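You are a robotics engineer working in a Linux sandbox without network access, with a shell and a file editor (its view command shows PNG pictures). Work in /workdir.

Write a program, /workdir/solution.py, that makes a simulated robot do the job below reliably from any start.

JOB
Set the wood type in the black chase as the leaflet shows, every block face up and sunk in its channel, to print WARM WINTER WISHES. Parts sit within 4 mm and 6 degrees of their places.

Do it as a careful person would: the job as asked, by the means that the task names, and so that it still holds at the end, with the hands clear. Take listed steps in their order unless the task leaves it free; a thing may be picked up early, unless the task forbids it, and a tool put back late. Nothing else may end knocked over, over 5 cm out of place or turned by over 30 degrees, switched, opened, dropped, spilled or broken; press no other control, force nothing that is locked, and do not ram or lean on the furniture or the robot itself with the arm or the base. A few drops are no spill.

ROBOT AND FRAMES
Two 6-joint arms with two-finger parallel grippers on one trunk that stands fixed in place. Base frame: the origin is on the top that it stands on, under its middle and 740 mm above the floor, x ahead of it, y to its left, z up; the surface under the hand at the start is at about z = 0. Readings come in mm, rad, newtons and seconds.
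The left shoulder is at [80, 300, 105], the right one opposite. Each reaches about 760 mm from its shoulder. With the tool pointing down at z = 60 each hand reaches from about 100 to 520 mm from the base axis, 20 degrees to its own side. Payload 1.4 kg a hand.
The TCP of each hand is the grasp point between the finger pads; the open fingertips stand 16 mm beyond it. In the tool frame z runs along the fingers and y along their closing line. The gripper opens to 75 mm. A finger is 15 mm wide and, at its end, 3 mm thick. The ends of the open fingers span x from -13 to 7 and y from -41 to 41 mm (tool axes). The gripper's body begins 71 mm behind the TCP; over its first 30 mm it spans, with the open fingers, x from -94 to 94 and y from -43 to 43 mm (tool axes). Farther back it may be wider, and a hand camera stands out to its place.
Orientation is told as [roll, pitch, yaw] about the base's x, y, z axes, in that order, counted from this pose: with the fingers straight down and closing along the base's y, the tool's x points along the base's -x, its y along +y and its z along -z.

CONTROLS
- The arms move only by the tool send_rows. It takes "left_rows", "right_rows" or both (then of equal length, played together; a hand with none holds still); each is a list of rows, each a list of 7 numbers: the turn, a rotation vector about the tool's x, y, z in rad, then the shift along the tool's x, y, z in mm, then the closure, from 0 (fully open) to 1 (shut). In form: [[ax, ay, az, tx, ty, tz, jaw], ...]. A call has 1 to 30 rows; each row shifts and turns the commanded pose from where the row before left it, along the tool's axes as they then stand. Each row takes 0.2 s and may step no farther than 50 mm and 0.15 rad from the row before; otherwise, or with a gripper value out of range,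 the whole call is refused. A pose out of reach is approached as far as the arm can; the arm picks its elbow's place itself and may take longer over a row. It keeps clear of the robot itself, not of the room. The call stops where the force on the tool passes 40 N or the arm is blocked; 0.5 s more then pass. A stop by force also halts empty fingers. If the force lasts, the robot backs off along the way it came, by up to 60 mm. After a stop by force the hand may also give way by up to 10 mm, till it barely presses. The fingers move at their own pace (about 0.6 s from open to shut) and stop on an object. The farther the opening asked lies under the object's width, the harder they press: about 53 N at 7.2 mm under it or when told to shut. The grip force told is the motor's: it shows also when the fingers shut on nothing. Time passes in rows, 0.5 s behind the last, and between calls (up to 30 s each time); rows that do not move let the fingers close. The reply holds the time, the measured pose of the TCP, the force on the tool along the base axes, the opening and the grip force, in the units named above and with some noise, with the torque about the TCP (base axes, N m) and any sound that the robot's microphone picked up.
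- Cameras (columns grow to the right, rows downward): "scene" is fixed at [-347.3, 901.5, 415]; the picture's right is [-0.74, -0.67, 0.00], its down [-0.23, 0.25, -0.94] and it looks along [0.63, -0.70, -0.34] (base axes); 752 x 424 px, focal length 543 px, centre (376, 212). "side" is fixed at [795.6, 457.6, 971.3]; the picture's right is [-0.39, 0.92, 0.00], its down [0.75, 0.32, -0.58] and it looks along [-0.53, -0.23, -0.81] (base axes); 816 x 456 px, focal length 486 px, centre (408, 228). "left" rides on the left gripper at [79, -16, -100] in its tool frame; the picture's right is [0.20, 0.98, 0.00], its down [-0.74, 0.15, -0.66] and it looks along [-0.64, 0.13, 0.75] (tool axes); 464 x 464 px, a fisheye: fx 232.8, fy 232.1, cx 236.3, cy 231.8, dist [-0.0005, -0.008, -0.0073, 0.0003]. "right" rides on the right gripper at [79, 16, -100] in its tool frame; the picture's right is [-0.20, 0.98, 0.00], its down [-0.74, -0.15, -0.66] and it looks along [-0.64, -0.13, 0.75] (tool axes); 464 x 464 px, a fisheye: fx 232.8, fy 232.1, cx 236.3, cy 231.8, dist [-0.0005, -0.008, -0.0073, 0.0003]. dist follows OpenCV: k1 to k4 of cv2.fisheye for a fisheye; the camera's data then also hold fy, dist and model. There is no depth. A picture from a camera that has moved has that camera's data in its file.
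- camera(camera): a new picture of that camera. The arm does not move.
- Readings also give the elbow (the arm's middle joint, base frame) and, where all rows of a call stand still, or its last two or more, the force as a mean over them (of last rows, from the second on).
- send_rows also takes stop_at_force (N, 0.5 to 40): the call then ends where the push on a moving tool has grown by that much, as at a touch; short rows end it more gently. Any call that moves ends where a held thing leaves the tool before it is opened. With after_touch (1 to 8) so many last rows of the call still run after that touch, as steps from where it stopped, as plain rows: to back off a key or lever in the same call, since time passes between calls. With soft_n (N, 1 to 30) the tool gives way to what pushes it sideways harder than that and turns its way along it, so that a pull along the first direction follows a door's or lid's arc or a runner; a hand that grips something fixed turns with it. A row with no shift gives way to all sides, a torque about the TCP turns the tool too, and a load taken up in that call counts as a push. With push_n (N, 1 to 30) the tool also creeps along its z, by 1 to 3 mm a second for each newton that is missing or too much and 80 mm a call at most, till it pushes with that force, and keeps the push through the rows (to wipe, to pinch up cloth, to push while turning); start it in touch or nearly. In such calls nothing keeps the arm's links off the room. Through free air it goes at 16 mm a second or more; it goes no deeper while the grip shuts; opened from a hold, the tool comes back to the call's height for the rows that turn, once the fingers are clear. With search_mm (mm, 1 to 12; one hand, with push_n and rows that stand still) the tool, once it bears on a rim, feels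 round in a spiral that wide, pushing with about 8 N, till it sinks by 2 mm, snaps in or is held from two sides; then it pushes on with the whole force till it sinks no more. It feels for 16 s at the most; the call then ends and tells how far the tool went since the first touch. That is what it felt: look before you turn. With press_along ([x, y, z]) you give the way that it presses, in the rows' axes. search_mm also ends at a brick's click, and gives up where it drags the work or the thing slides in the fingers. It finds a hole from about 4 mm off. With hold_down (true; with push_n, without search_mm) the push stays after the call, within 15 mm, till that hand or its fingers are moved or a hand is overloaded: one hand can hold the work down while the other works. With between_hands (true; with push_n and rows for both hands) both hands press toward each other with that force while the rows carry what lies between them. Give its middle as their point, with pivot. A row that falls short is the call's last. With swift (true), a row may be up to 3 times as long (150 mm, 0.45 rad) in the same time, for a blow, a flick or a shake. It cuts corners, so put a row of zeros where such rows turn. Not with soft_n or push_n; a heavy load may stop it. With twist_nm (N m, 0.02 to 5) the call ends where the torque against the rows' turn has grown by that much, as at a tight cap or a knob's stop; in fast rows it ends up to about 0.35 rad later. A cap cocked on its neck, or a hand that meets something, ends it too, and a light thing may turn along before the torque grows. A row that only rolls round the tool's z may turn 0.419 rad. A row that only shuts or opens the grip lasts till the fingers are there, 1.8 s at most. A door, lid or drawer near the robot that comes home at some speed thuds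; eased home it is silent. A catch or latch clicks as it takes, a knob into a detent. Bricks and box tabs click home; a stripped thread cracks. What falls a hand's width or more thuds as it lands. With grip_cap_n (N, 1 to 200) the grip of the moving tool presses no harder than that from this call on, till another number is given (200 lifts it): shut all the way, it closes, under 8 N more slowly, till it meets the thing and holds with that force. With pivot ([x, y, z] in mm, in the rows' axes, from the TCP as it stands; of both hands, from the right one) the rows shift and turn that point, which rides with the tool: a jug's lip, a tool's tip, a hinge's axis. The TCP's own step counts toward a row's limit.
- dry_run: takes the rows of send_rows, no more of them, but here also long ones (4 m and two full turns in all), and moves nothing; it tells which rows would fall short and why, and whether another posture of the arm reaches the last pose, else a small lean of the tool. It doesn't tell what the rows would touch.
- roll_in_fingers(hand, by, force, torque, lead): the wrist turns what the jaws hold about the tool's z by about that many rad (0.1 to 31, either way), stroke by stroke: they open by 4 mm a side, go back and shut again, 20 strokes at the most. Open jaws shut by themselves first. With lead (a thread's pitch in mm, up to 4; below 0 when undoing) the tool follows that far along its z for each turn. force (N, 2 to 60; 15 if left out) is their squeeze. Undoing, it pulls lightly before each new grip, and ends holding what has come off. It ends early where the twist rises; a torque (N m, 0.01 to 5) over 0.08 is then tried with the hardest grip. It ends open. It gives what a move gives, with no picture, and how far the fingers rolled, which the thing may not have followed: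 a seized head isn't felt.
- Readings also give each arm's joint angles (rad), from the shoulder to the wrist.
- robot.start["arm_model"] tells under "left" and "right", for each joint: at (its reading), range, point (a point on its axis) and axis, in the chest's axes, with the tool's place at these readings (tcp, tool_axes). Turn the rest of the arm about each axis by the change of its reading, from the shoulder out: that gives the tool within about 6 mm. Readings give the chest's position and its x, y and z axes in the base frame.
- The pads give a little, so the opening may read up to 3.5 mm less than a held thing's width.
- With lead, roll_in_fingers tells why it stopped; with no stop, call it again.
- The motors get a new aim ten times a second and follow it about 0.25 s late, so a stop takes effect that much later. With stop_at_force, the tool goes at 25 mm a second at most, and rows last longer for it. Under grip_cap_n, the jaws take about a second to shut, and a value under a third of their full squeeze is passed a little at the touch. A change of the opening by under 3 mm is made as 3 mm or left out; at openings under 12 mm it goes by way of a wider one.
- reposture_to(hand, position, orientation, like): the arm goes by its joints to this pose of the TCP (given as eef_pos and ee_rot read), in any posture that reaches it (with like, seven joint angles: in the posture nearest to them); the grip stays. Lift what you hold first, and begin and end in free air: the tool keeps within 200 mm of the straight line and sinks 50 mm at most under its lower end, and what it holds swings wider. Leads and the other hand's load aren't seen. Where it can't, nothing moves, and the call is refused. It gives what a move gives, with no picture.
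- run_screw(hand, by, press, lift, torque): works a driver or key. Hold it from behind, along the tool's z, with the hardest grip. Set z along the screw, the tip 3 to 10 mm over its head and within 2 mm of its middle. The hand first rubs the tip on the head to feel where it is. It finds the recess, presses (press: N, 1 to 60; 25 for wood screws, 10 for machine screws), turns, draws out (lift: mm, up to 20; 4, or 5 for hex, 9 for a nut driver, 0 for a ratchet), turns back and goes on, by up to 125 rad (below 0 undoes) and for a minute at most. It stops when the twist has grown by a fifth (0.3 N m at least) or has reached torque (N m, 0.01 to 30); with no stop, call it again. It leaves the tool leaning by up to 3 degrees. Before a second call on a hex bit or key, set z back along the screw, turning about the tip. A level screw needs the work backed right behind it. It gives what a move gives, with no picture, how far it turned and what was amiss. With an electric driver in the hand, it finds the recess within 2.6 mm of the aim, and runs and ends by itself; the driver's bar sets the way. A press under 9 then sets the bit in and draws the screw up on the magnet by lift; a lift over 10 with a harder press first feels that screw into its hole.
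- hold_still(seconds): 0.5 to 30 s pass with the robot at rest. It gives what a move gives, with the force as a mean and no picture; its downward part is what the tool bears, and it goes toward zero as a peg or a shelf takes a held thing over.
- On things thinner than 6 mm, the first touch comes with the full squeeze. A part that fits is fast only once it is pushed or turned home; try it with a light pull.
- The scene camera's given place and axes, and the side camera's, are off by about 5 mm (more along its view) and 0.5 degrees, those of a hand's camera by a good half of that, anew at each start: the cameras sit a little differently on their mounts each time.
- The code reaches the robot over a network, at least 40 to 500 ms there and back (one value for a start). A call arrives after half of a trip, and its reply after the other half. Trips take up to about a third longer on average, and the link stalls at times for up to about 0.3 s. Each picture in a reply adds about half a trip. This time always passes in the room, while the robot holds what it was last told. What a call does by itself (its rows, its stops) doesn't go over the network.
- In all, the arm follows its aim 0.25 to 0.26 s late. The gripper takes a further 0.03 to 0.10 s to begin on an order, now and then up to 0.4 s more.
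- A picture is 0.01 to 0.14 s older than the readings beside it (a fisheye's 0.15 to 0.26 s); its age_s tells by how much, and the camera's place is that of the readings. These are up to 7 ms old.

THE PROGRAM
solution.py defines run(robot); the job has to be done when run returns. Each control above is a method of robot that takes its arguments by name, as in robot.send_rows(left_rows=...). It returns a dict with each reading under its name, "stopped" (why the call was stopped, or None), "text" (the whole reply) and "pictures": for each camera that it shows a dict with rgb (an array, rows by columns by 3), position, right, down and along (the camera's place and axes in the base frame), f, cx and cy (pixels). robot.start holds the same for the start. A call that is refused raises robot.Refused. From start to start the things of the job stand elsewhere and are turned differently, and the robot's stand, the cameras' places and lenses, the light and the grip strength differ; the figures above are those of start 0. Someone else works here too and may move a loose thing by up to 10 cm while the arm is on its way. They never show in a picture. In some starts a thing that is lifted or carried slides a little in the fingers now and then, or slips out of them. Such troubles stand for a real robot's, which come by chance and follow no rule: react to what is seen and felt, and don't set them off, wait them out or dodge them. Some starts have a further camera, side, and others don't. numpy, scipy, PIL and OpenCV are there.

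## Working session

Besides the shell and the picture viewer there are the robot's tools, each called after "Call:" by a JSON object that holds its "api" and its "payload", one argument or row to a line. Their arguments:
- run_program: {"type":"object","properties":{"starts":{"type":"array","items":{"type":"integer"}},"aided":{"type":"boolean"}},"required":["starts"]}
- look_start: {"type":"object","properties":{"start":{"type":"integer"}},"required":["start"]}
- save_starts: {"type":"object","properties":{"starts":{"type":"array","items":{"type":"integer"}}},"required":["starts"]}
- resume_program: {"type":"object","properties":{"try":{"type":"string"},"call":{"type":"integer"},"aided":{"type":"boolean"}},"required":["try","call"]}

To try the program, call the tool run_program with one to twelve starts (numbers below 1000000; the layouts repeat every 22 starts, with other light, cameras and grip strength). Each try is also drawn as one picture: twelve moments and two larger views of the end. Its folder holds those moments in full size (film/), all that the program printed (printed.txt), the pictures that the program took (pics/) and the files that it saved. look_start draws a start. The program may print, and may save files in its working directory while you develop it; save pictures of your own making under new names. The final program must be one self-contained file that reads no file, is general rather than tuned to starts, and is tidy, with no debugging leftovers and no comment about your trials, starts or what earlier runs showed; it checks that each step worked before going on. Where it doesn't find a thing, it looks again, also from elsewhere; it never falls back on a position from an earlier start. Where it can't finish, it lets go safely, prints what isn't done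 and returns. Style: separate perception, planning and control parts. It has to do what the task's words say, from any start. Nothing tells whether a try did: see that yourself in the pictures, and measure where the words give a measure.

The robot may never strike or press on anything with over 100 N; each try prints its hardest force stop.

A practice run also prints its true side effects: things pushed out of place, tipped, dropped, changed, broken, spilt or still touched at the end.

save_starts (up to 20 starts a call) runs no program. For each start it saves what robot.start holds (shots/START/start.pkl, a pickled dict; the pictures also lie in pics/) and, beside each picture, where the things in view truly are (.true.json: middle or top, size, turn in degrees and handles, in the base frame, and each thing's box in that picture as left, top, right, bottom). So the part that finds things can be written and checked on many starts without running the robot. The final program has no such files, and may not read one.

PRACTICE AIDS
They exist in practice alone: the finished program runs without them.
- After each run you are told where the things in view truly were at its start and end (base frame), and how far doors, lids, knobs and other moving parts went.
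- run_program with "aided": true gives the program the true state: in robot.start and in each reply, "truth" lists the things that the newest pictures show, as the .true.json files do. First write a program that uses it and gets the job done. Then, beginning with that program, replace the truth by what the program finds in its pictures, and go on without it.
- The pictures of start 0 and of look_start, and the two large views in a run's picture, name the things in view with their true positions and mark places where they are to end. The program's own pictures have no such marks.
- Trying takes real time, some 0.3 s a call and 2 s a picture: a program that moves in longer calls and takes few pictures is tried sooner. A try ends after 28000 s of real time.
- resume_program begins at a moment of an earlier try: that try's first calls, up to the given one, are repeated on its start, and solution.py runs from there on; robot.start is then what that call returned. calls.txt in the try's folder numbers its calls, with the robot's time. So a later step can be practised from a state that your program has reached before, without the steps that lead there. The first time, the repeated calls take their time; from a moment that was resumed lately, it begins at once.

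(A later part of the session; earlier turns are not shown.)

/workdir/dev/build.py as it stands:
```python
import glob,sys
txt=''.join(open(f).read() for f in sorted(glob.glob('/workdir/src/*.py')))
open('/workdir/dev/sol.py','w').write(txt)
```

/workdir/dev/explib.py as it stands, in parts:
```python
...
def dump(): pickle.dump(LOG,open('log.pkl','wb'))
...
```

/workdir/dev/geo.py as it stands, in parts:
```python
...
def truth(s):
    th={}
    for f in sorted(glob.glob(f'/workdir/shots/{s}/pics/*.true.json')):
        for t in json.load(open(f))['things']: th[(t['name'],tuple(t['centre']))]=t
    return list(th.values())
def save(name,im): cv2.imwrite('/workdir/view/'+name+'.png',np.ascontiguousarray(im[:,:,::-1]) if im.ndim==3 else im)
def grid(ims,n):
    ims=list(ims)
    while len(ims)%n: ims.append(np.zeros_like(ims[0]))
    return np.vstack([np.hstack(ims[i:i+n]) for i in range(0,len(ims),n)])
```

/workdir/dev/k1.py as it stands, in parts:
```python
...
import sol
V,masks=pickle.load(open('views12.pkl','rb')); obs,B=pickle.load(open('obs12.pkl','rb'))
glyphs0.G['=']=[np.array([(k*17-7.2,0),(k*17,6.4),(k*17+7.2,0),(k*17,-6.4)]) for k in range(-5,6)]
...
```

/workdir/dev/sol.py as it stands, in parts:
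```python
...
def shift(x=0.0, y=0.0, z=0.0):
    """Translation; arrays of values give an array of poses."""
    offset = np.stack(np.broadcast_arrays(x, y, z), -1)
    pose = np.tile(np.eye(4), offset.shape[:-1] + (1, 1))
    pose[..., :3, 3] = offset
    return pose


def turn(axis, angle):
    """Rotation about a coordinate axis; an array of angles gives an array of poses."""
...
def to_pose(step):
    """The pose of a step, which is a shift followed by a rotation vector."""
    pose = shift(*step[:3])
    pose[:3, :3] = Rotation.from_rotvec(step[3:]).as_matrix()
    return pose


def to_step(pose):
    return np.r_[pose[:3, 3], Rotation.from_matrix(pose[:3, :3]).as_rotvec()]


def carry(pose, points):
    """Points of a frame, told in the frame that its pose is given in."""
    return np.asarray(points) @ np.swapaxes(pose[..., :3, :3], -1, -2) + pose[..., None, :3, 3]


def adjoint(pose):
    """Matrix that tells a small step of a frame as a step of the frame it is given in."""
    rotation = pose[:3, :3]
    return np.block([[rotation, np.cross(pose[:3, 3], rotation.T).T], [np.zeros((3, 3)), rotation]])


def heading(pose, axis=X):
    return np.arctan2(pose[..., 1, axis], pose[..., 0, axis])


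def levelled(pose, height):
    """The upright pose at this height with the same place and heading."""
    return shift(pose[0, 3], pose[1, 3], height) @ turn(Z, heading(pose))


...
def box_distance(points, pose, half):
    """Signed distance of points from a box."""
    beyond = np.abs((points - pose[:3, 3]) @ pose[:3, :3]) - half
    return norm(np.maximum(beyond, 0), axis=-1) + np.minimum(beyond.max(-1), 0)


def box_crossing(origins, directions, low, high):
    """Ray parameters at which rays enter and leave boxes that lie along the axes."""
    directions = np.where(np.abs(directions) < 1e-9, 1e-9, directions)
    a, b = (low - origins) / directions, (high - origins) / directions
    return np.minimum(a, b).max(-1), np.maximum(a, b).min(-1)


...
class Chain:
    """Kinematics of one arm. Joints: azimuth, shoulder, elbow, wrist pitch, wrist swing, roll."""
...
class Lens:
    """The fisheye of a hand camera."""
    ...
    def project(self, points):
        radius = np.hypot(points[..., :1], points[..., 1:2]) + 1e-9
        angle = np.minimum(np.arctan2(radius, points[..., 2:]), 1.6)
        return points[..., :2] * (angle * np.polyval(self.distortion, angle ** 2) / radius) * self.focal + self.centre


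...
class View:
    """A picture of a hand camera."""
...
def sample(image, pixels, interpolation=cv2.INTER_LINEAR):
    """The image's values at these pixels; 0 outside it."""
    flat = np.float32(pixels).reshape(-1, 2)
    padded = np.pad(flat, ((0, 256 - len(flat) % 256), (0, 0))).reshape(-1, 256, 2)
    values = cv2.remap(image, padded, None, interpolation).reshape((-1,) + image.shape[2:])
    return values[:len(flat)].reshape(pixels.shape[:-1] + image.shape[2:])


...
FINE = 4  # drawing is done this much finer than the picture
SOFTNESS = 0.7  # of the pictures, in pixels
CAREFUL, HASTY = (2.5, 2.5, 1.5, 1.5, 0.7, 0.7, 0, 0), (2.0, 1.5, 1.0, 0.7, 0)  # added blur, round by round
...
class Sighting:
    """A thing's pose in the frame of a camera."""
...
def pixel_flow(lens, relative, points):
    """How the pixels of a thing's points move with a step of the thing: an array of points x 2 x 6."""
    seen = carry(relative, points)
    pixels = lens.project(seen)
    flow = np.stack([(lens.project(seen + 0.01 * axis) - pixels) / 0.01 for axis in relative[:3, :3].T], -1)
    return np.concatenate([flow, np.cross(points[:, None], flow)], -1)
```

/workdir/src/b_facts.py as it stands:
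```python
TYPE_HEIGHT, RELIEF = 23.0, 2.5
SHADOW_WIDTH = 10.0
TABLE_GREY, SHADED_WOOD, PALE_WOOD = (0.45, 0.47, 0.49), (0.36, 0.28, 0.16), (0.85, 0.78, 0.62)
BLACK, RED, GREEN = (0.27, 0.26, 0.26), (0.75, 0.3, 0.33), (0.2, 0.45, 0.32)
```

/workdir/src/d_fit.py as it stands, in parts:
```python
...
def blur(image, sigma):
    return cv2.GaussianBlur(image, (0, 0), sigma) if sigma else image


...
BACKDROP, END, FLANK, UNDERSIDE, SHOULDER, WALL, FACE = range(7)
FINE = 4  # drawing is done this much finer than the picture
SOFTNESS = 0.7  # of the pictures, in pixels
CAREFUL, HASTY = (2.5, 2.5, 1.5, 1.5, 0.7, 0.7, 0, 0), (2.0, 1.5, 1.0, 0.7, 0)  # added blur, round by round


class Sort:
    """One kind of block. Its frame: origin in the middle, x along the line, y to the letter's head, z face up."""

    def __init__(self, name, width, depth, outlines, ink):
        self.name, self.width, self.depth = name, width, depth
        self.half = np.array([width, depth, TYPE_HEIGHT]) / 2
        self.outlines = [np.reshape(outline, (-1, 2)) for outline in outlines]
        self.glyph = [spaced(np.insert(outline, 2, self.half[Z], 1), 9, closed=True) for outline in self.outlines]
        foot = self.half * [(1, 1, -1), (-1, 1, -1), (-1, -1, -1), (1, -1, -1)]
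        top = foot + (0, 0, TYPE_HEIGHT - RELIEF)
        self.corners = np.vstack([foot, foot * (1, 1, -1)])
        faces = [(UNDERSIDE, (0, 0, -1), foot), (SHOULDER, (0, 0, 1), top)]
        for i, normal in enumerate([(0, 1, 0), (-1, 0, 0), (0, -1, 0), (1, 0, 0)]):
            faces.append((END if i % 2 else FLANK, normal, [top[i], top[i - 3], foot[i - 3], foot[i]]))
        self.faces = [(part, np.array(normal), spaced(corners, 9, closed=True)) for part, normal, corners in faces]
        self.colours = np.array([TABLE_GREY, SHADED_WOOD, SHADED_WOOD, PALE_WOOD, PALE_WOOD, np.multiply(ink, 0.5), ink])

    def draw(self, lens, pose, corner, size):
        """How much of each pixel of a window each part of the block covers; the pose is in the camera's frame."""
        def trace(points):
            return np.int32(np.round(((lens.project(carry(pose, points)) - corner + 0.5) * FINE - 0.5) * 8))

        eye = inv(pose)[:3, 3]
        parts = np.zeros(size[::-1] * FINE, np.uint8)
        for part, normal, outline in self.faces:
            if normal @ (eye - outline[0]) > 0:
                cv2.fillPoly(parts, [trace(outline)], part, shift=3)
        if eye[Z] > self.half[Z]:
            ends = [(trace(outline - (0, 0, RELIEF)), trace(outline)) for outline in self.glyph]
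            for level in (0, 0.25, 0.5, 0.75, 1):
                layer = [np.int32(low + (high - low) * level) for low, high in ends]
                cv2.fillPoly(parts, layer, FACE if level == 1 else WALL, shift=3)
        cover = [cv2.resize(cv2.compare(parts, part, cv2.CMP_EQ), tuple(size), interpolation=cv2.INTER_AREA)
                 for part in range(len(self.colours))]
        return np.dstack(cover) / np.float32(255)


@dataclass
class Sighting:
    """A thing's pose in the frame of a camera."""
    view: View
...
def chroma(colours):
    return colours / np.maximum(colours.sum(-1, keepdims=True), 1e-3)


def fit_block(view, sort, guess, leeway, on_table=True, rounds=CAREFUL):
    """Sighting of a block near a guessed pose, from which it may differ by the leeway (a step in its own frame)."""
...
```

```bash
cd /workdir/src
cat > e_edges.py <<'E'

# ---- The chase and the fingers: slide their known edges onto the picture's ----

DARKER, LESS_WARM, LESS_RED = (-1 / 3, -1 / 3, -1 / 3), (-1, 0, 1), (-1, 1, 0)
BRIGHTER, UNSEEN = (1 / 3, 1 / 3, 1 / 3), (0, 0, 0)


class Edges:
    """Points on straight edges, with the change of colour that is met on stepping outward over each."""

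    def __init__(self, segments, spacing):
        """A segment: start, end, outward direction, change where the wall under it shows, change where it does not."""
        rows = []
        for start, end, *rest in segments:
            start, end = np.array(start, float), np.array(end, float)
            count = max(2, round(norm(end - start) / spacing))
            rows += [(start + (end - start) * (i + 0.5) / count, (end - start) / norm(end - start), *rest)
                     for i in range(count)]
        self.points, self.along, self.outward, self.onto_wall, self.onto_ground = (
            np.array(column, float) for column in zip(*rows))

    def find(self, view, relative, reach, blockers):
        """Which points are found, at which pixels, the outward directions there, and how many were looked for."""
        eye = inv(relative)[:3, 3]
        pixels, ahead, outside = (view.lens.project(carry(relative, self.points + step))
                                  for step in (0, self.along, self.outward))
        along = (ahead - pixels) / norm(ahead - pixels, axis=1, keepdims=True)
        across = along[:, ::-1] * (-1, 1)
        across *= np.sign(((outside - pixels) * across).sum(1, keepdims=True))
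        wall_shows = ((eye - self.points) * self.outward).sum(1, keepdims=True) > 0.15 * abs(eye[Z])
        change = np.where(wall_shows, self.onto_wall, self.onto_ground)
        steps = np.arange(-reach - 1, reach + 1.1, 0.5)
        strip = (pixels[:, None, None] + across[:, None, None] * steps[:, None, None]
                 + along[:, None, None] * np.array([-1, 0, 1])[:, None])
        sought = change.any(1) & (sample(view.clear, strip).min((1, 2)) > 0.99)
        for pose, half in blockers:
            ends = carry(inv(pose), np.vstack([self.points, eye]))
            enter, leave = box_crossing(ends[:-1], ends[-1] - ends[:-1], -half, half)
            sought &= (enter > leave) | (leave < 0)
        profile = np.einsum("psc,pc->ps", sample(view.image, strip, cv2.INTER_CUBIC).mean(2), change)
        slope = cv2.GaussianBlur(profile[:, 2:] - profile[:, :-2], (5, 1), 1)
        peak = slope.argmax(1)
        inner = np.clip(peak, 1, slope.shape[1] - 2)
        before, top, after = (slope[np.arange(len(peak)), inner + k] for k in (-1, 0, 1))
        offset = steps[inner + 1] + 0.25 * (before - after) / np.minimum(before - 2 * top + after, -1e-9)
        found = sought & (peak == inner) & (top > 0.015)
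        return found, (pixels + across * offset[:, None])[found], across[found], sought.sum()

    def fit(self, view, guess, leeway, reaches, blockers=()):
        """Sighting near a guessed pose in the camera's frame. Blockers are boxes in the thing's frame."""
        relative, prior = guess, np.diag(1 / np.square(leeway))
        for reach in reaches:
            found, pixels, across, sought = self.find(view, relative, reach, blockers)
            if found.sum() < 20:
                return None
            for _ in range(4):
                error = ((view.lens.project(carry(relative, self.points[found])) - pixels) * across).sum(1)
                jacobian = np.einsum("pk,pkj->pj", across, pixel_flow(view.lens, relative, self.points[found]))
                weighted = jacobian.T / ((reach / 6) ** 2 + error ** 2)
                information = weighted @ jacobian
                pull = weighted @ error + prior @ to_step(inv(guess) @ relative)
                relative = relative @ to_pose(-np.linalg.solve(information + prior, pull))
        return Sighting(view, relative, inv(information + prior / 100), 1 - (np.abs(error) < 0.8).sum() / sought,
                        share=sought / len(self.points))


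def chase_edges():
    segments = []
    (length, breadth), end = CHASE_OUTSIDE, CHASE_INSIDE[Y]
    near, far, half = RED_MARK
    for sign in (1, -1):
        for low, high in RAILS:
            segments += [((x, 10 - end, 0), (x, end - 10, 0), (out, 0, 0), DARKER, LESS_WARM)
                         for x, out in ((sign * low, -sign), (sign * high, sign))]
            segments += [((x, y, 0), (x + sign * 7, y, 0), (0, np.sign(y), 0), LESS_WARM, LESS_WARM)
                         for x in (sign * (low + 3), sign * (high - 10)) for y in (end, -end)]
        segments += [((near + 2, sign * half, 0), (far - 2, sign * half, 0), (0, sign, 0), LESS_RED, LESS_RED),
                     ((10 - length, sign * breadth, 0), (length - 10, sign * breadth, 0), (0, sign, 0), UNSEEN, BRIGHTER)]
    segments += [((x, 5 - half, 0), (x, half - 5, 0), (out, 0, 0), LESS_RED, LESS_RED) for x, out in ((near, -1), (far, 1))]
    return Edges(segments, 6)

E
cat >> b_facts.py <<'E'
CHASE_TOP, CHANNEL_DEPTH = 15.7, 12.0
CHASE_OUTSIDE, CHASE_INSIDE = (126.75, 111.6), (111.75, 96.6)
RAILS = ((17.75, 37.75), (73.25, 93.25))
RED_MARK = (-124.4, -114.0, 35.5)
E
cd ../dev; python3 build.py; cat > m1.py <<'E'
import geo,pickle
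from sol import *
from scipy.optimize import least_squares
np.set_printoptions(linewidth=200,suppress=True,precision=2)
XM={'left':to_pose(np.array([78.76,-16.43,-100.39,-0.5987,-0.4898,1.3048])),'right':to_pose(np.array([78.80,16.34,-100.08,-0.5133,-0.6334,1.691]))}
views=[]
for s in range(20):
    for h in XM:
        p=geo.start(s)['pictures'][h]; 
        if not views: lens=Lens(p)
        views.append(View(h,lens,np.float32(p['rgb']/255),np.ones((464,464),np.float32),None,None))
ZO=[12,4,-4,-14,-44]; ZI=[9,0,-12,-30]
def segs(g):
    O=np.c_[g[:10].reshape(-1,2),ZO]; I=np.c_[g[10:].reshape(-1,2),ZI]; S=[]
    for s in(1,-1):
        for P,o in((O,(0,s,0)),(I,(0,-s,0))):
            P=(P+[0,37.5,0])*[1,s,1]; S+=[(a,b,o,BRIGHTER,BRIGHTER) for a,b in zip(P,P[1:])]
    return S
class E5(Edges):
    def __init__(s,g):
        rows=[(a+(b-a)*(i+.5)/5,(b-a)/norm(b-a),*r) for a,b,*r in segs(g) for i in range(5)]
        s.points,s.along,s.outward,s.onto_wall,s.onto_ground=(np.array(c,float) for c in zip(*rows))
g0=np.array([7,2,7,3.5,7,6,7.5,10,8,20, -5,0,-10,0,-18,0.5,-31,1.5]); g=g0.copy(); M=[inv(XM[v.side]) for v in views]; m=np.zeros((len(views),6))
for reach in(9,6,4,3,2):
    E=E5(g); D=[]
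    for i,v in enumerate(views):
        s=E.fit(v,inv(XM[v.side]@to_pose(m[i])),[3,3,3,.005,.005,.005],[reach]); m[i]=to_step(inv(XM[v.side])@inv(s.relative)); D.append(E.find(v,s.relative,reach,()))
    def res(x):
        P=E5(x[:18]).points; mm=x[18:].reshape(-1,6); r=[((lens.project(carry(inv(XM[v.side]@to_pose(mm[i])),P[D[i][0]]))-D[i][1])*D[i][2]).sum(1)/.3 for i,v in enumerate(views)]
        return np.r_[np.concatenate(r),(mm/[2,2,3,.005,.005,.005]).ravel(),(x[:18]-g0)/6]
    x=np.r_[g,m.ravel()]
    for it in range(3):
        r=res(x); J=np.array([(res(x+np.eye(len(x))[k]*1e-4)-r)/1e-4 for k in range(len(x))]).T; w=1/(1+(r/reach)**2); w[-258:]=1
        x=x-np.linalg.solve(J.T@(J*w[:,None]),J.T@(w*r))
    g=x[:18]; m=x[18:].reshape(-1,6); print(reach,np.median(np.abs(r[:-258]))*.3,g)
print(m.mean(0),m.std(0)); print(m[7],m[24],m[25]); pickle.dump((g,m),open('finger.pkl','wb'))
ims=[]
for i in(7,24,25,10):
    v=views[i]; im=cv2.resize((v.image[170:370,50:400]**.6*255).astype(np.uint8),None,fx=2.4,fy=2.4,interpolation=cv2.INTER_CUBIC); T=inv(XM[v.side]@to_pose(m[i]))
    for P,c in((E5(g).points,(255,0,0)),(np.array([(x,y,16) for x in(7,-3) for y in(37.5,-37.5)]),(0,255,0))):
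        for u in lens.project(carry(T,P)): cv2.circle(im,np.int32((u+.5-[50,170])*2.4),1,c,-1)
    ims.append(im)
geo.save('a',geo.grid(ims,2))
E
time python3 m1.py
```

```text
9 0.1478868498527628 [  7.75   1.86   8.9    2.75   8.98   4.01   9.1    5.51   8.02  18.96  -4.97  -1.06 -12.18  -1.13 -22.52  -0.67 -39.01   0.68]
6 0.09578391981809761 [  8.38   1.6    8.58   2.92   8.43   4.4    8.48   6.13   7.95  19.24  -5.18  -0.99 -13.42  -1.01 -23.99  -0.39 -40.45   0.82]
4 0.07413992999188612 [  8.14   1.8    8.07   3.36   8.03   4.77   8.17   6.48   8.05  19.13  -6.13  -0.75 -14.37  -0.75 -25.11  -0.06 -41.25   1.03]
3 0.07233554196842205 [  8.05   1.9    7.96   3.44   7.95   4.85   8.11   6.55   8.05  19.13  -6.41  -0.68 -14.62  -0.68 -25.25  -0.02 -41.5    1.1 ]
2 0.06940031447056698 [  8.01   1.93   7.94   3.45   7.92   4.88   8.08   6.57   8.09  19.07  -6.45  -0.67 -14.68  -0.66 -25.3    0.   -41.58   1.13]
[0.03 0.01 0.1  0.   0.   0.  ] [1.25 1.7  3.52 0.   0.   0.  ]
[0.86 0.47 4.2  0.   0.   0.  ] [ 0.71 -1.02  2.35 -0.    0.01  0.  ] [ 2.18  0.43  4.85 -0.01  0.   -0.  ]
real	0m12.699s
user	0m14.059s
sys	0m0.276s
```

View /workdir/view/a.png

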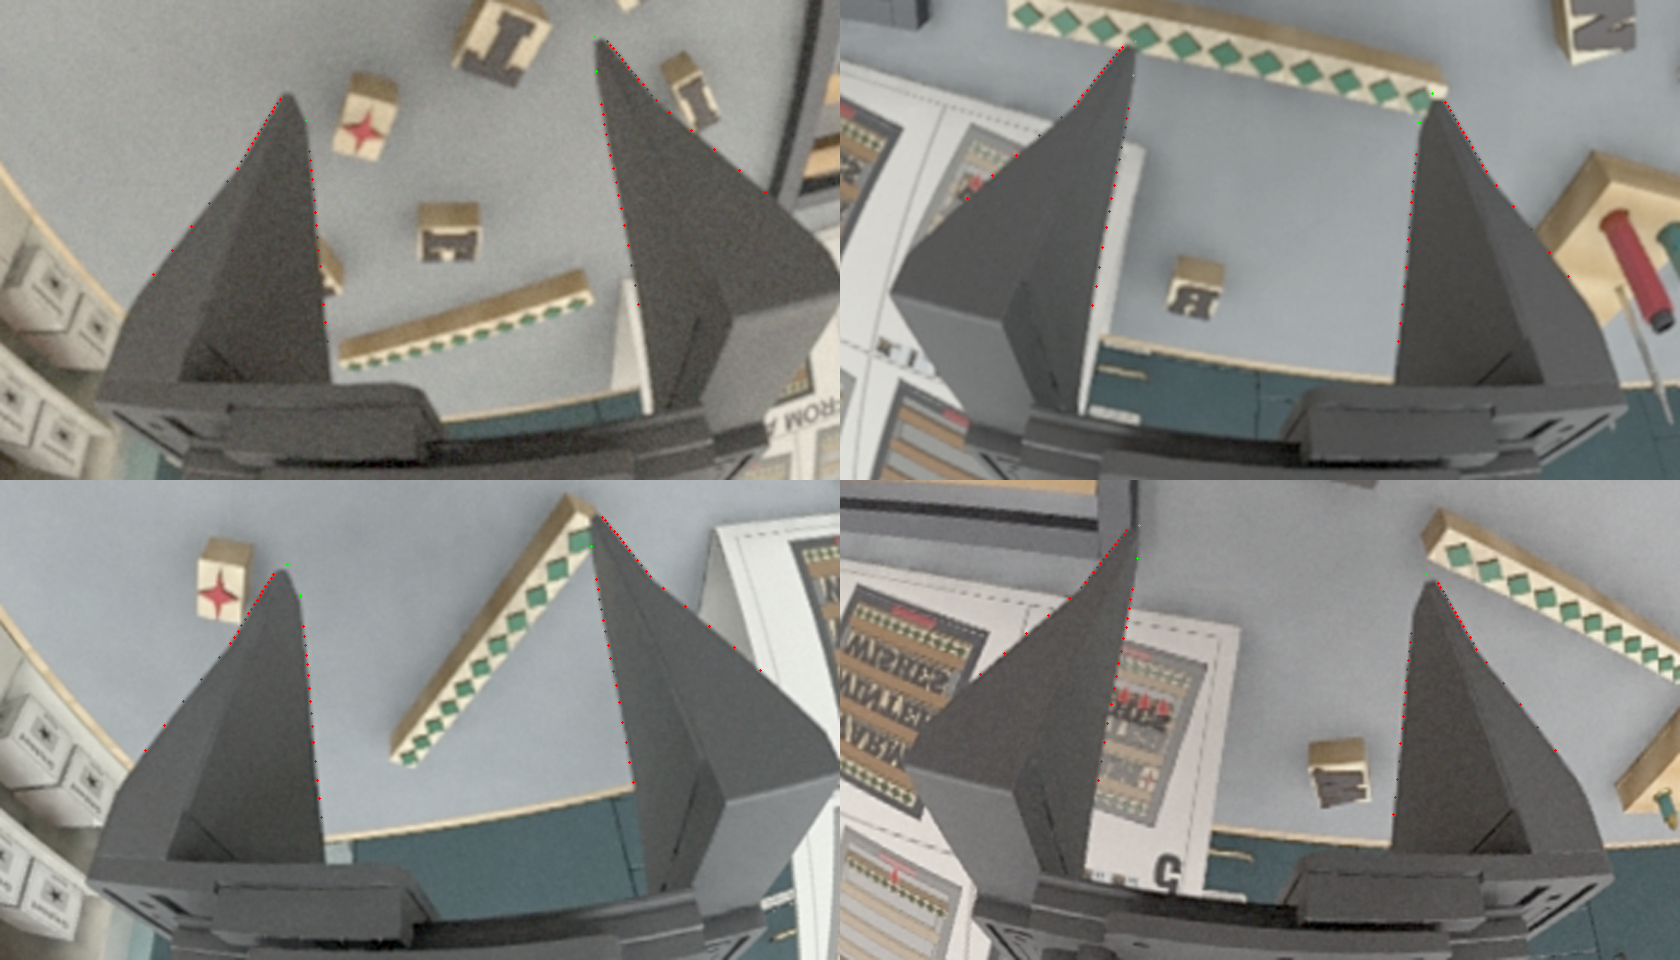

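```bash
cd /workdir/dev; python3 - <<'E'
import pickle,re
seen=set()
for r in('003_start3','004_start3','005_start12','006_start12','007_start12'):
    for l in pickle.load(open(f'../runs/{r}/log.pkl','rb')):
        t=l['rd'].get('text','') if 'rd' in l else ''
        for line in t.split('\n'):
            k=re.sub(r'[-\d.]+','#',line)[:60]
            if k not in seen: seen.add(k); print(line[:330])
print(l['rd'].keys())
E
```

```text
time_s: 1.3
left_eef_pos: [398.9, 293.8, 113.9]
left_ee_rot: [-0.014, 0.004, 0.0]
left_force: [0.7, -0.3, 0.3]
left_ft_torque: [0.01, 0.02, -0.02]
left_gripper_width: 75.0
left_gripper_force: 0.0
left_joint angles: [0.009, 0.438, 0.0, 1.333, 1.374, 1.557, 0.01]
left_elbow: [192.0, 299.1, 344.1]
right_eef_pos: [301.4, -299.7, 144.6]
right_ee_rot: [0.007, 0.012, 0.002]
right_force: [3.0, -0.8, -0.6]
right_ft_torque: [0.07, -0.09, 0.06]
right_gripper_width: 75.0
right_gripper_force: 0.0
right_joint angles: [-0.003, 0.063, 0.0, 1.686, 1.405, 1.564, -0.005]
right_elbow: [96.9, -300.0, 369.1]
chest position: [0.1, 0.0, 104.9]
chest axes: [[1.0, 0.0, 0.0], [0.0, 1.0, 0.0], [0.0, 0.0, 1.0]]
taken
right joints allow a turn about the tool's z of: [1.745, -2.443]
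left_mean force: [0.1, -0.19, 0.04]
right_mean force: [3.15, 1.53, 0.63]
left joints allow a turn about the tool's z of: [3.84, -0.349]
right hand out of reach, approached as far as the arm can: row 3 (row 3: joint 4 at its end (1 is at the shoulder); short by 11.0 mm and 0.105 rad)
left hand out of reach, approached as far as the arm can: row 1 (row 1: the arm would meet the other arm; short by 2.0 mm and 0.07 rad)
dict_keys(['stopped', 'text', 'taken', 'truth'])
```

```bash
cd /workdir/src
cat > b_facts.py <<'E'
# ======================================================================================
# The job's facts
# ======================================================================================

TYPE_HEIGHT, RELIEF = 23.0, 2.5  # of a block, and of the face that stands on its body
LINE_DEPTH, BORDER_DEPTH, CHANNEL_PLAY = 34.0, 17.0, 1.5

# The chase's frame: origin in the middle of its top, the red mark toward -x.
CHASE_TOP, CHANNEL_DEPTH = 15.7, 12.0
CHASE_OUTSIDE, CHASE_INSIDE = (126.75, 111.6), (111.75, 96.6)  # half sizes
RAILS = ((17.75, 37.75), (73.25, 93.25))  # x from and to, on either side of the middle
RED_MARK = (-124.4, -114.0, 35.5)  # x from and to, half its length

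# The leaflet's steps. Each fills channels: x, half length, and the type from -y to +y, so that it reads in mirror.
STEPS = (((102.5, 96.6, "="), (-102.5, 96.6, "=")),
         ((55.5, 96.6, "*WARM*"),),
         ((0.0, 91.1, "WINTER"),),
         ((-55.5, 84.8, "WISHES"),))

TABLE_GREY, SHADED_WOOD, PALE_WOOD = (0.45, 0.47, 0.49), (0.36, 0.28, 0.16), (0.85, 0.78, 0.62)
BLACK, RED, GREEN = (0.27, 0.26, 0.26), (0.75, 0.3, 0.33), (0.2, 0.45, 0.32)

E
cat > b_glyphs_tail.py <<'E'
EITHER_WAY_UP = "=*I"
NEARLY_EITHER_WAY_UP = "HNS"

# A leaflet's frame: origin in the middle of its foot, facing -x.
LEAFLET_HALF_WIDTH, LEAFLET_LENGTH, LEAFLET_LEAN, LEAFLET_FOOTING = 210.0, 305.0, 0.51, 190.0

# The bench in the chase's frame: the stretch that belongs to this job, and what stands at the next workplace.
WORKPLACE = ((-345.0, 345.0), (-570.0, 520.0))
NEXT_LEAFLET = (52.0, 698.0)
NEXT_THINGS = (((110, 275), (458, 570), 32), ((120, 265), (472, 556), 115), ((90, 220), (620, 830), 50))  # x, y, height

# The hand, in the tool's frame. A finger's points: x, distance out from its pad, z.
FINGER_BACK = ((8.0, 1.9, 12), (7.9, 4.9, -4), (8.1, 6.6, -14), (8.1, 19.1, -44))
FINGER_HEEL = ((-6.45, -0.7, 9), (-14.7, -0.7, 0), (-41.6, 1.1, -30))
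FINGER_REST = ((7.5, 0, 16), (7.5, 1.5, 16), (-1, 0, 16), (-1, 1.5, 16), (8, 0, -20), (8, 25, -54), (8, 25, -66),
               (8, 0, -66), (-70, 1, -62), (-70, 25, -62))
FULL_OPENING = 75.0

E
cat > ../dev/wglyph.py <<'E'
import pickle,textwrap,numpy as np,sys,os
def write(G,W):
    t='# The type as seen from above: width, ink, and the outlines of the face as x, y, x, y, ...\nTYPE_CASE = {\n'
    dx,dy,pitch=G['=']
    t+=f'    "=": ({W["="]:g}, GREEN, [np.add(((-{dx:.2f}, 0), (0, {dy:.2f}), ({dx:.2f}, 0), (0, -{dy:.2f})), ({pitch:.2f} * k, 0)) for k in range(-5, 6)]),\n'
    for k in '*AEHIMNRSTW':
        body='['+', '.join('('+', '.join(f'{round(float(v),2 if k=="H" else 1)+0:g}' for v in np.ravel(c))+')' for c in G[k])+']),'
        t+=textwrap.fill(f'"{k}": ({round(W[k],1):g}, {"RED" if k=="*" else "BLACK"}, '+body,118,initial_indent='    ',subsequent_indent='          ')+'\n'
    open('/workdir/src/b_glyphs.py','w').write(t+'}\n')
if __name__=='__main__':
    import glyphs0; G=dict(glyphs0.G); G['=']=(7.2,6.4,17.); write(G,glyphs0.WID)
E
cd ../dev; python3 wglyph.py; cd ../src
python3 - <<'E'
s=open('d_fit.py').read()
a=s.index('    def __init__(self, name, width, depth, outlines, ink):'); b=s.index('        self.outlines =')
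s=s[:a]+'''    def __init__(self, name):
        self.name = name
        self.width, ink, outlines = TYPE_CASE[name]
        self.is_border = name == "="
        self.depth = BORDER_DEPTH if self.is_border else LINE_DEPTH
        self.half = np.array([self.width, self.depth, TYPE_HEIGHT]) / 2
'''+s[b:]
s=s.replace("SOFTNESS = 0.7  # of the pictures, in pixels\n","SOFTNESS = 0.7  # of the pictures, in pixels\nSHADOW_WIDTH = 10.0  # of the soft edges of shadows, in mm\n")
s=s.replace('''        return np.dstack(cover) / np.float32(255)

''','''        return np.dstack(cover) / np.float32(255)


SORTS = {name: Sort(name) for name in TYPE_CASE}

''')
open('d_fit.py','w').write(s)
E
cat >> e_edges.py <<'E'

def finger_points(points, opening):
    """A finger's points in the tool's frame, for either finger."""
    return [np.add(points, (0, opening / 2, 0)) * (1, sign, 1) for sign in (1, -1)]


def finger_edges():
    segments = []
    for line, outward in ((FINGER_BACK, 1), (FINGER_HEEL, -1)):
        for points, sign in zip(finger_points(line, FULL_OPENING), (1, -1)):
            segments += [(a, b, (0, sign * outward, 0), BRIGHTER, BRIGHTER) for a, b in zip(points, points[1:])]
    return Edges(segments, 2.5)


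CHASE_EDGES, FINGER_EDGES = chase_edges(), finger_edges()


def sight_chase(view, guess, blocks=(), reaches=(9, 6, 4, 3)):
    """Sighting of the chase near a guessed pose, or None."""
    blockers = [(inv(guess) @ block.pose, block.sort.half + 1.5) for block in blocks]
    found = CHASE_EDGES.fit(view, inv(view.pose) @ guess, (15, 15, 15, 0.07, 0.07, 0.07), reaches, blockers)
    return found if found and found.misfit < 0.25 and found.share > 0.15 else None


def sight_fingers(views, mount):
    """Sighting of the open fingers, which alone stay put through the pictures of a hand."""
    image = np.float32(np.percentile([view.image for view in views], 70, axis=0))
    still = View(views[0].side, views[0].lens, image, np.ones_like(views[0].clear), None, mount)
    found = FINGER_EDGES.fit(still, inv(mount), (3, 3, 4, 0.005, 0.005, 0.005), (9, 6, 4, 3, 2))
    return found if found and found.misfit < 0.3 else None

E
cat > f_calib.py <<'E'

# ---- What the readings mean: each arm's errors, found from the things that its camera sees ----

class ArmModel:
    """Where a hand and its camera truly are for given joint readings."""

    BASE, OFFSETS, MOUNT = slice(0, 6), slice(6, 12), slice(12, 18)
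    LEEWAY = np.r_[(6.0,) * 3, (0.015,) * 3, (0.015,) * 3, (0.04,) * 3, (2.0, 2.0, 4.0), (0.005,) * 3]

    def __init__(self, side, picture, tool):
        self.side = side
        self.chain = Chain(1 if side == "left" else -1)
        self.lens = Lens(picture)
        self.told_mount = inv(tool) @ told_pose(picture)
        self.fingers = None  # their sighting
        self.set_errors(np.zeros(len(self.LEEWAY)))

    def set_errors(self, errors):
        self.errors = errors
        self.base = shift(*self.chain.root) @ to_pose(errors[self.BASE]) @ shift(*-self.chain.root)
        self.offsets = errors[self.OFFSETS]
        self.mount = self.told_mount @ to_pose(errors[self.MOUNT])

    def tool(self, joints):
        return self.base @ self.chain.tool(joints + self.offsets)

    def camera(self, joints):
        return self.tool(joints) @ self.mount

    def joints(self, tool):
        return self.chain.joints(inv(self.base) @ tool) - self.offsets

    def twists(self, joints):
        return adjoint(self.base) @ self.chain.twists(joints + self.offsets)

    def error_twists(self, joints):
        """Per error (columns), the step of the base frame that it gives the camera."""
        return np.hstack([adjoint(self.base @ shift(*self.chain.root)), self.twists(joints),
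                          adjoint(self.camera(joints))])

    def view(self, picture, opening):
        joints = self.chain.joints(told_pose(picture) @ inv(self.told_mount))
        return View(self.side, self.lens, np.float32(picture["rgb"]) / 255, self.clear_of_hand(opening), joints,
                    self.camera(joints))

    def clear_of_hand(self, opening):
        """1 for the pixels that neither the hand nor the lens's rim hides."""
        rays = self.lens.rays @ self.mount[:3, :3].T
        hidden = np.uint8((self.lens.rays[..., Z] < 0.52) | (-rays[..., X] > 1.55 * rays[..., Z]))
        for finger in finger_points(FINGER_BACK + FINGER_HEEL + FINGER_REST, opening):
            outline = self.lens.project(carry(inv(self.mount), finger))
            cv2.fillConvexPoly(hidden, cv2.convexHull(np.int32(outline.round())), 1)
        rim = 5 if self.fingers else 15
        return np.float32(1 - cv2.dilate(hidden, cv2.getStructuringElement(cv2.MORPH_ELLIPSE, (rim, rim))))


def told_pose(picture):
    pose = shift(*picture["position"])
    pose[:3, :3] = Rotation.from_matrix(np.transpose([picture[axis] for axis in ("right", "down", "along")])).as_matrix()
    return pose


def calibrate(models, landmarks):
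    """Adjust the arms' errors and the places of things that lie flat till they agree with all sightings."""
    count = len(ArmModel.LEEWAY)
    span = {side: slice(i * count, (i + 1) * count) for i, side in enumerate(models)}
    first = count * len(models)
    prior = np.r_[np.tile(ArmModel.LEEWAY, len(models)), np.tile((1e3, 1e3, 10), len(landmarks))] ** -2.0
    for tolerance in (1e4, 300, 30, 15, 15):
        errors = np.concatenate([model.errors for model in models.values()] + [np.zeros(3 * len(landmarks))])
        information, pull = np.diag(prior), prior * errors
        equations = []
        for side, model in models.items():
            if model.fingers:
                jacobian = np.zeros((6, len(prior)))
                jacobian[:, span[side]][:, model.MOUNT] = -adjoint(model.mount)
                equations.append((jacobian, to_step(inv(model.mount @ model.fingers.relative)), model.fingers.covariance))
        for i, landmark in enumerate(landmarks):
            inward = adjoint(inv(landmark.pose))
            for sighting in landmark.sightings:
                model, joints = models[sighting.view.side], sighting.view.joints
                twists = inward @ model.error_twists(joints)
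                jacobian = np.zeros((6, len(prior)))
                jacobian[:, span[model.side]] = -twists
                jacobian[:, first + 3 * i:first + 3 * i + 3] = np.eye(6)[:, [0, 1, 5]]
                play = twists[:, model.OFFSETS] * 0.002
                noise = 5 * sighting.covariance + play @ play.T + np.diag([0.05] * 3 + [0] * 3)
                equations.append((jacobian, to_step(inv(model.camera(joints) @ sighting.relative) @ landmark.pose), noise))
        for jacobian, error, noise in equations:
            weight = inv(noise)
            weight /= 1 + error @ weight @ error / tolerance
            information += jacobian.T @ weight @ jacobian
            pull += jacobian.T @ weight @ error
        step = -np.linalg.solve(information, pull)
        for side, model in models.items():
            model.set_errors(model.errors + step[span[side]])
        for landmark, (x, y, angle) in zip(landmarks, step[first:].reshape(-1, 3)):
            landmark.pose = landmark.pose @ shift(x, y) @ turn(Z, angle)

E
cat > g_search.py <<'E'

# ---- Searching a picture for the chase, the leaflet and blocks ----

def in_sight(view_pose, points, boxes):
    """Whether no box stands between the camera and the points."""
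    free = np.ones(points.shape[:-1], bool)
    for pose, half in boxes:
        local = (points - pose[:3, 3]) @ pose[:3, :3]
        enter, leave = box_crossing(local, (inv(pose) @ view_pose)[:3, 3] - local, -half, half)
        free &= (enter > leave) | (leave < 0) | (enter > 1)
    return free


class Overhead:
    """A picture as if taken from straight above a level plane; rows run along x, columns along y."""

    def __init__(self, view, height, pitch, radius, boxes=()):
        self.view, self.height, self.pitch = view, height, pitch
        steps = np.arange(-radius, radius, pitch)
        self.points = np.stack(np.broadcast_arrays(view.pose[0, 3] + steps[:, None], view.pose[1, 3] + steps, height), -1)
        pixels = view.pixels(self.points)
        self.known = (sample(view.clear, pixels) > 0.99) & (np.hypot(steps[:, None], steps) < radius)
        self.known[self.known] = in_sight(view.pose, self.points[self.known], boxes)
        self.image = sample(blur(view.image, 0.6), pixels) + 0.02
        self.bare = np.zeros_like(self.known)
        self.contrast = np.zeros_like(self.image)
        hue = chroma(self.image)
        grey = self.known & (norm(hue - chroma(np.array(TABLE_GREY)), axis=-1) < 0.06)
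        if grey.sum() > 100:
            table = np.median(self.image[grey], axis=0)
            light = self.image.sum(-1) / table.sum()
            self.bare = self.known & (norm(hue - chroma(table), axis=-1) < 0.035) & (light > 0.55) & (light < 1.45)
            weight = np.float32(self.bare)
            light = (blur(weight * light, 20 / pitch) + 0.02) / (blur(weight, 20 / pitch) + 0.02)
            self.contrast = contrast_to(table * light[..., None], self.image) * self.known[..., None]

    def stencil(self, radius):
        """Offsets, in the plane, of the cells of a square template."""
        cells = int(radius / self.pitch)
        return np.stack(np.meshgrid(*[np.arange(-cells, cells + 1) * self.pitch] * 2, indexing="ij"), -1)


def contrast_to(ground, colours):
    """How much brighter, warmer and redder than the ground colours are."""
    return np.float32((np.divide(colours, ground) - 1) @ np.array([[0.33, 1, 1], [0.33, 0, -1], [0.33, -1, 0]]))


def search_chase(view):
    """The best sighting of the chase anywhere in a picture, or None."""
    plan = Overhead(view, CHASE_TOP, 3, 480)
    warm, red = np.clip(plan.contrast[..., 1] / 0.5, 0, 1), np.clip(plan.contrast[..., 2] / 0.4 - 1, 0, 1)
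    warm = np.float32((warm - 0.3) * plan.known)
    guesses = []
    for angle in np.radians(np.arange(-24, 25, 3)):
        x, y = np.moveaxis(plan.stencil(160) @ turn(Z, angle)[:2, :2], -1, 0)
        inside = (np.abs(x) < CHASE_OUTSIDE[X]) & (np.abs(y) < CHASE_OUTSIDE[Y])
        rails = sum((np.abs(x) > low) & (np.abs(x) < high) for low, high in RAILS) * (np.abs(y) < CHASE_INSIDE[Y])
        mark = (x > RED_MARK[0]) & (x < RED_MARK[1]) & (np.abs(y) < RED_MARK[2])
        score = (cv2.filter2D(warm, -1, np.float32(rails - 0.3 * inside), borderType=cv2.BORDER_CONSTANT)
                 + cv2.filter2D(red, -1, np.float32(3 * mark), borderType=cv2.BORDER_CONSTANT))
        guesses.append((score.max(), angle, plan.points.reshape(-1, 3)[score.argmax()]))
    _, angle, place = max(guesses, key=lambda guess: guess[0])
    spacing = RAILS[1][0] - RAILS[0][0]
    found = [sight_chase(view, shift(*place) @ turn(Z, angle) @ shift(k * spacing), reaches=(14, 12, 9, 6, 4, 3))
             for k in (-1, 0, 1)]
    return min((sighting for sighting in found if sighting and sighting.share > 0.4 and sighting.misfit < 0.15),
               key=lambda sighting: sighting.misfit, default=None)


def search_leaflet(views, chase):
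    """The pose of the leaflet behind the chase, from the white margin at its foot and sides, or None."""
    sheet, rim = turn(Y, LEAFLET_LEAN), 4
    across, up = np.linspace(-0.95, 0.95, 24) * LEAFLET_HALF_WIDTH, np.linspace(6, 110, 12)
    inner = [carry(sheet, [(0, y, rim) for y in across] + [(0, s * (LEAFLET_HALF_WIDTH - rim), z) for s in (1, -1) for z in up])]
    outer = [[(-rim, y, 0) for y in across], carry(sheet, [(0, s * (LEAFLET_HALF_WIDTH + rim), z) for s in (1, -1) for z in up])]
    points = np.vstack(inner + outer)
    whiteness = [np.float32(np.log(view.image.min(-1) + 0.02)) for view in views]
    best = np.array([CHASE_OUTSIDE[X] + 45, 0, 0])
    for reach in ((45, 80, 0.15), (8, 12, 0.03)):
        trials = best + np.stack(np.meshgrid(*[np.linspace(-r, r, 19) for r in reach]), -1).reshape(-1, 3)
        poses = levelled(chase, 0) @ shift(trials[:, 0], trials[:, 1]) @ turn(Z, trials[:, 2])
        placed = carry(poses, points).reshape(len(trials), 2, -1, 3)
        step, count = 0, 0
        for view, white in zip(views, whiteness):
            pixels = view.pixels(placed)
            seen = sample(view.clear, pixels).min(1) > 0.99
            step = step + seen * np.clip(-np.diff(sample(white, pixels), axis=1)[:, 0] / 0.3, -1, 1)
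            count = count + seen
        score = (step / (count + 0.5)).mean(1)
        best = trials[score.argmax()]
    return poses[score.argmax()] if score.max() > 0.4 else None


class LetterStencils:
    """The faces of the letters and the star at all headings, as contrast to the table."""

    PITCH, RADIUS = 2.0, 28

    def __init__(self):
        self.kinds, stencils = [], []
        fine = 4
        side = (2 * int(self.RADIUS / self.PITCH) + 1) * fine
        for sort in (sort for sort in SORTS.values() if not sort.is_border):
            pale, ink = contrast_to(TABLE_GREY, sort.colours[[SHOULDER, FACE]]) * 0.8
            for angle in np.radians(np.arange(0, 180 if sort.name in EITHER_WAY_UP + NEARLY_EITHER_WAY_UP else 360, 12)):
                stencil = np.zeros((side, side, 3), np.float32)
                for outlines, colour in (([sort.corners[:4, :2]], pale), (sort.outlines, ink)):
                    cells = [outline @ turn(Z, angle)[:2, :2].T * fine / self.PITCH + (side - 1) / 2 for outline in outlines]
                    cv2.fillPoly(stencil, [np.int32(8 * cell[:, ::-1]) for cell in cells], colour.tolist(), shift=3)
                stencils.append(blur(cv2.resize(stencil, None, fx=1 / fine, fy=1 / fine, interpolation=cv2.INTER_AREA), 0.6))
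                self.kinds.append((sort, angle))
        self.size = side // fine
        self.stencils = np.reshape(stencils, (len(stencils), -1))

    def guesses(self, plan, wanted):
        """For each place that looks like a block, the likeliest sorts and poses."""
        woody = blur(np.float32(plan.contrast[..., 1] > 0.15), 6 / plan.pitch) > 0.2
        rows, columns = np.nonzero(woody & wanted & plan.known)
        padded = np.pad(plan.contrast, [(self.size // 2,) * 2] * 2 + [(0, 0)])
        patches = np.lib.stride_tricks.sliding_window_view(padded, (self.size, self.size, 3))[:, :, 0]
        score = np.zeros((len(rows), len(self.kinds)), np.float32)
        for start in range(0, len(rows), 2000):
            part = slice(start, start + 2000)
            flat = patches[rows[part], columns[part]].reshape(-1, self.stencils.shape[1])
            score[part] = 2 * flat @ self.stencils.T - (self.stencils ** 2).sum(1)
        places, best, groups = plan.points[rows, columns], score.max(1, initial=0), []
        while best.max(initial=0) > 4 and len(groups) < 30:
            distance = norm(places - places[best.argmax()], axis=1)
            near, group = np.flatnonzero(distance < 9), []
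            for kind in np.argsort(-score[near].max(0))[:40]:
                sort, angle = self.kinds[kind]
                if len(group) < 5 and all(sort is not other or np.cos(angle - heading(pose)) < 0.8 for other, pose in group):
                    x, y, _ = places[near[score[near, kind].argmax()]]
                    group.append((sort, shift(x, y, plan.height + 1 - TYPE_HEIGHT / 2) @ turn(Z, angle)))
            groups.append(group)
            best[distance < 26] = 0
        return groups


STENCILS = LetterStencils()


def border_guesses(plan, wanted):
    """For each row of green diamonds, the poses of a border that begins at one of its ends."""
    green = (plan.contrast[..., 2] < -0.22) & (plan.contrast[..., 0] < 0.15) & wanted
    count, labels = cv2.connectedComponents(cv2.dilate(np.uint8(green), np.ones((5, 5))))
    border, groups = SORTS["="], []
    for label in range(1, count):
        points = plan.points[(labels == label) & green][:, :2]
        if len(points) < 30:
            continue
        middle = points.mean(0)
        along = np.linalg.svd(points - middle, full_matrices=False)[2][0]
        low, high = np.percentile((points - middle) @ along, (0.5, 99.5))
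        reach = border.half[X] - 4
        if 35 < high - low < border.width + 20:
            groups.append([(border, shift(*middle + along * centre, plan.height + 1 - TYPE_HEIGHT / 2)
                            @ turn(Z, np.arctan2(along[1], along[0]))) for centre in (low + reach, high - reach)])
    return groups


GOOD_FIT, POOR_FIT = 0.15, 0.22
LYING = (5, 5, 4, 0.03, 0.03, 0.15)  # leeway for a block that lies flat


def identify(view, guesses, on_table=True):
    """The sighting that fits best of these sorts and poses, or None, and whether it leaves no doubt of the sort."""
    found = [fit_block(view, sort, pose, LYING, on_table, HASTY) for sort, pose in guesses]
    found = sorted((sighting for sighting in found if sighting), key=lambda sighting: sighting.misfit)
    if not found or found[0].misfit > 1.5 * POOR_FIT:
        return None, False
    best = sight_block(view, found[0].sort, found[0].pose, on_table)
    if best is None:
        return None, False
    rivals = [other.misfit for other in found if other.sort is not best.sort]
    return best, best.misfit < GOOD_FIT and best.share > 0.7 and min(rivals, default=1) > 1.3 * best.misfit


def sight_block(view, sort, guess, on_table=True, leeway=LYING):
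    """Sighting of a block of this sort near a guessed pose, the right way up if that is a close call, or None."""
    found = fit_block(view, sort, guess, leeway, on_table)
    if found and sort.name in NEARLY_EITHER_WAY_UP:
        other = fit_block(view, sort, found.pose @ turn(Z, np.pi), leeway, on_table, (0.7, 0, 0))
        found = other if other and other.misfit < found.misfit else found
    return found if found and found.misfit < POOR_FIT and found.share > 0.4 else None

E
cd ../dev; python3 build.py; cat > n1.py <<'E'
import geo,pickle,time
from sol import *
np.set_printoptions(linewidth=200,suppress=True,precision=2)
st=geo.start(12); V,_=pickle.load(open('views12.pkl','rb'))
def read_pose(rd,h):
    T=shift(*rd[h+'_eef_pos']); T[:3,:3]=Rotation.from_euler('xyz',rd[h+'_ee_rot']).as_matrix()@np.diag([-1,1,-1]); return T
models={h:ArmModel(h,st['pictures'][h],read_pose(st,h)) for h in('left','right')}
class LM: pass
ch=LM(); ch.sightings=[]; ch.pose=None; views=[]
for h in models:
    vs=[v for v in V if v['h']==h and v['run']=='005']; vs=sorted(vs,key=lambda v:-v['T'][2,3])[:8]
    for v in vs:
        w=models[h].view(v['p'],75); t=time.time(); s=search_chase(w); views.append(w)
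        print(h,w.pose[:3,3].round(),s and (round(s.misfit,2),round(s.share,2),s.pose[:3,3].round()),round(time.time()-t,2))
        if s:
            if ch.pose is None: ch.pose=levelled(s.pose,CHASE_TOP)
            ch.sightings.append(s)
    models[h].fingers=sight_fingers([w for w in views if w.side==h],models[h].told_mount); print(models[h].fingers.misfit,to_step(inv(models[h].told_mount)@inv(models[h].fingers.relative)))
calibrate(models,[ch]); print(ch.pose[:3,3],[m.errors for m in models.values()])
views=[models[v['h']].view(v['p'],75) for v in V]
t=time.time(); L=search_leaflet(views[:5]+views[50:55],ch.pose); print('leaflet',L is not None and to_step(inv(ch.pose)@L),time.time()-t)
tr=geo.truth(12)
ims=[]
for w in sorted(views,key=lambda w:-w.pose[2,3])[:24:4]:
    t=time.time(); plan=Overhead(w,TYPE_HEIGHT-1,2,340); want=box_distance(plan.points,ch.pose,np.r_[CHASE_OUTSIDE,50])>0
    G=STENCILS.guesses(plan,want)+border_guesses(plan,want); t1=time.time()-t; im=(w.image*255).astype(np.uint8).copy(); im[w.clear<1]//=2
    for g in G:
        s,sure=identify(w,g); uv=np.int32(w.pixels(g[0][1][:3,3]))
        cv2.putText(im,f'{s.sort.name}{"!" if sure else "?"}{s.misfit*100:.0f}' if s else 'x',uv+[8,-8],0,.45,(255,255,0),1)
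    print(len(G),round(t1,2),round(time.time()-t,2)); ims.append(im[:380])
geo.save('a',cv2.resize(geo.grid(ims,3),None,fx=1.25,fy=1.25))
E
time python3 n1.py
```

```text
left [243.  75. 259.] (np.float64(0.0), np.float64(0.71), array([330.,   9.,  23.])) 0.59
left [236.  72. 246.] (np.float64(0.0), np.float64(0.86), array([333.,  -3.,  24.])) 0.27
left [395. 101. 248.] (np.float64(0.0), np.float64(0.79), array([335.,   9.,  22.])) 0.28
left [363. 184. 242.] (np.float64(0.0), np.float64(0.69), array([335.,  10.,  23.])) 0.3
left [276.   7. 242.] (np.float64(0.01), np.float64(0.82), array([333.,   9.,  22.])) 0.3
left [198. -19. 238.] (np.float64(0.01), np.float64(0.79), array([334.,   1.,  26.])) 0.3
left [285.  84. 233.] (np.float64(0.0), np.float64(0.83), array([339.,  11.,  21.])) 0.28
left [190.  72. 225.] (np.float64(0.0), np.float64(0.84), array([333.,  -0.,  23.])) 0.3
0.0 [ 0.71 -0.79  2.44 -0.    0.01  0.  ]
right [189. 109. 234.] (np.float64(0.0), np.float64(0.61), array([335.,  17.,  18.])) 0.29
right [171. -44. 235.] (np.float64(0.0), np.float64(0.81), array([337.,   9.,  16.])) 0.31
right [227. -23. 230.] (np.float64(0.0), np.float64(0.92), array([332.,   9.,  14.])) 0.38
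right [174. -48. 226.] (np.float64(0.0), np.float64(0.85), array([330.,  12.,  12.])) 0.28
right [295. -70. 227.] (np.float64(0.0), np.float64(0.87), array([340.,   5.,  16.])) 0.28
right [ 257. -149.  220.] (np.float64(0.0), np.float64(0.49), array([341.,  10.,  16.])) 0.28
right [ 256. -112.  219.] (np.float64(0.06), np.float64(0.9), array([348.,  11.,  22.])) 0.28
right [175. -45. 209.] (np.float64(0.0), np.float64(0.69), array([332.,  13.,  13.])) 0.28
0.0 [ 2.14  0.22  5.04 -0.01  0.   -0.  ]
[331.78  26.18  15.7 ] [array([ 3.21,  3.89, -3.4 ,  0.01, -0.01,  0.01,  0.01,  0.  , -0.  ,  0.05, -0.01, -0.06,  1.  , -0.82,  2.4 , -0.  ,  0.  ,  0.  ]), array([-3.22, -3.96,  0.94, -0.01, -0.01,  0.  ,  0.  ,  0.01, -0.01, -0.02,  0.04,  0.02,  2.18,  0.25,  5.04, -0.01,  0.  , -0.  ])]
leaflet [165.86  28.   -15.7    0.     0.    -0.07] 1.6063990592956543
30 0.2 3.68
24 0.14 2.62
18 0.08 1.74
30 0.14 3.07
15 0.1 1.56
30 0.16 3.21
real	0m24.946s
user	0m24.973s
sys	0m1.248s
```

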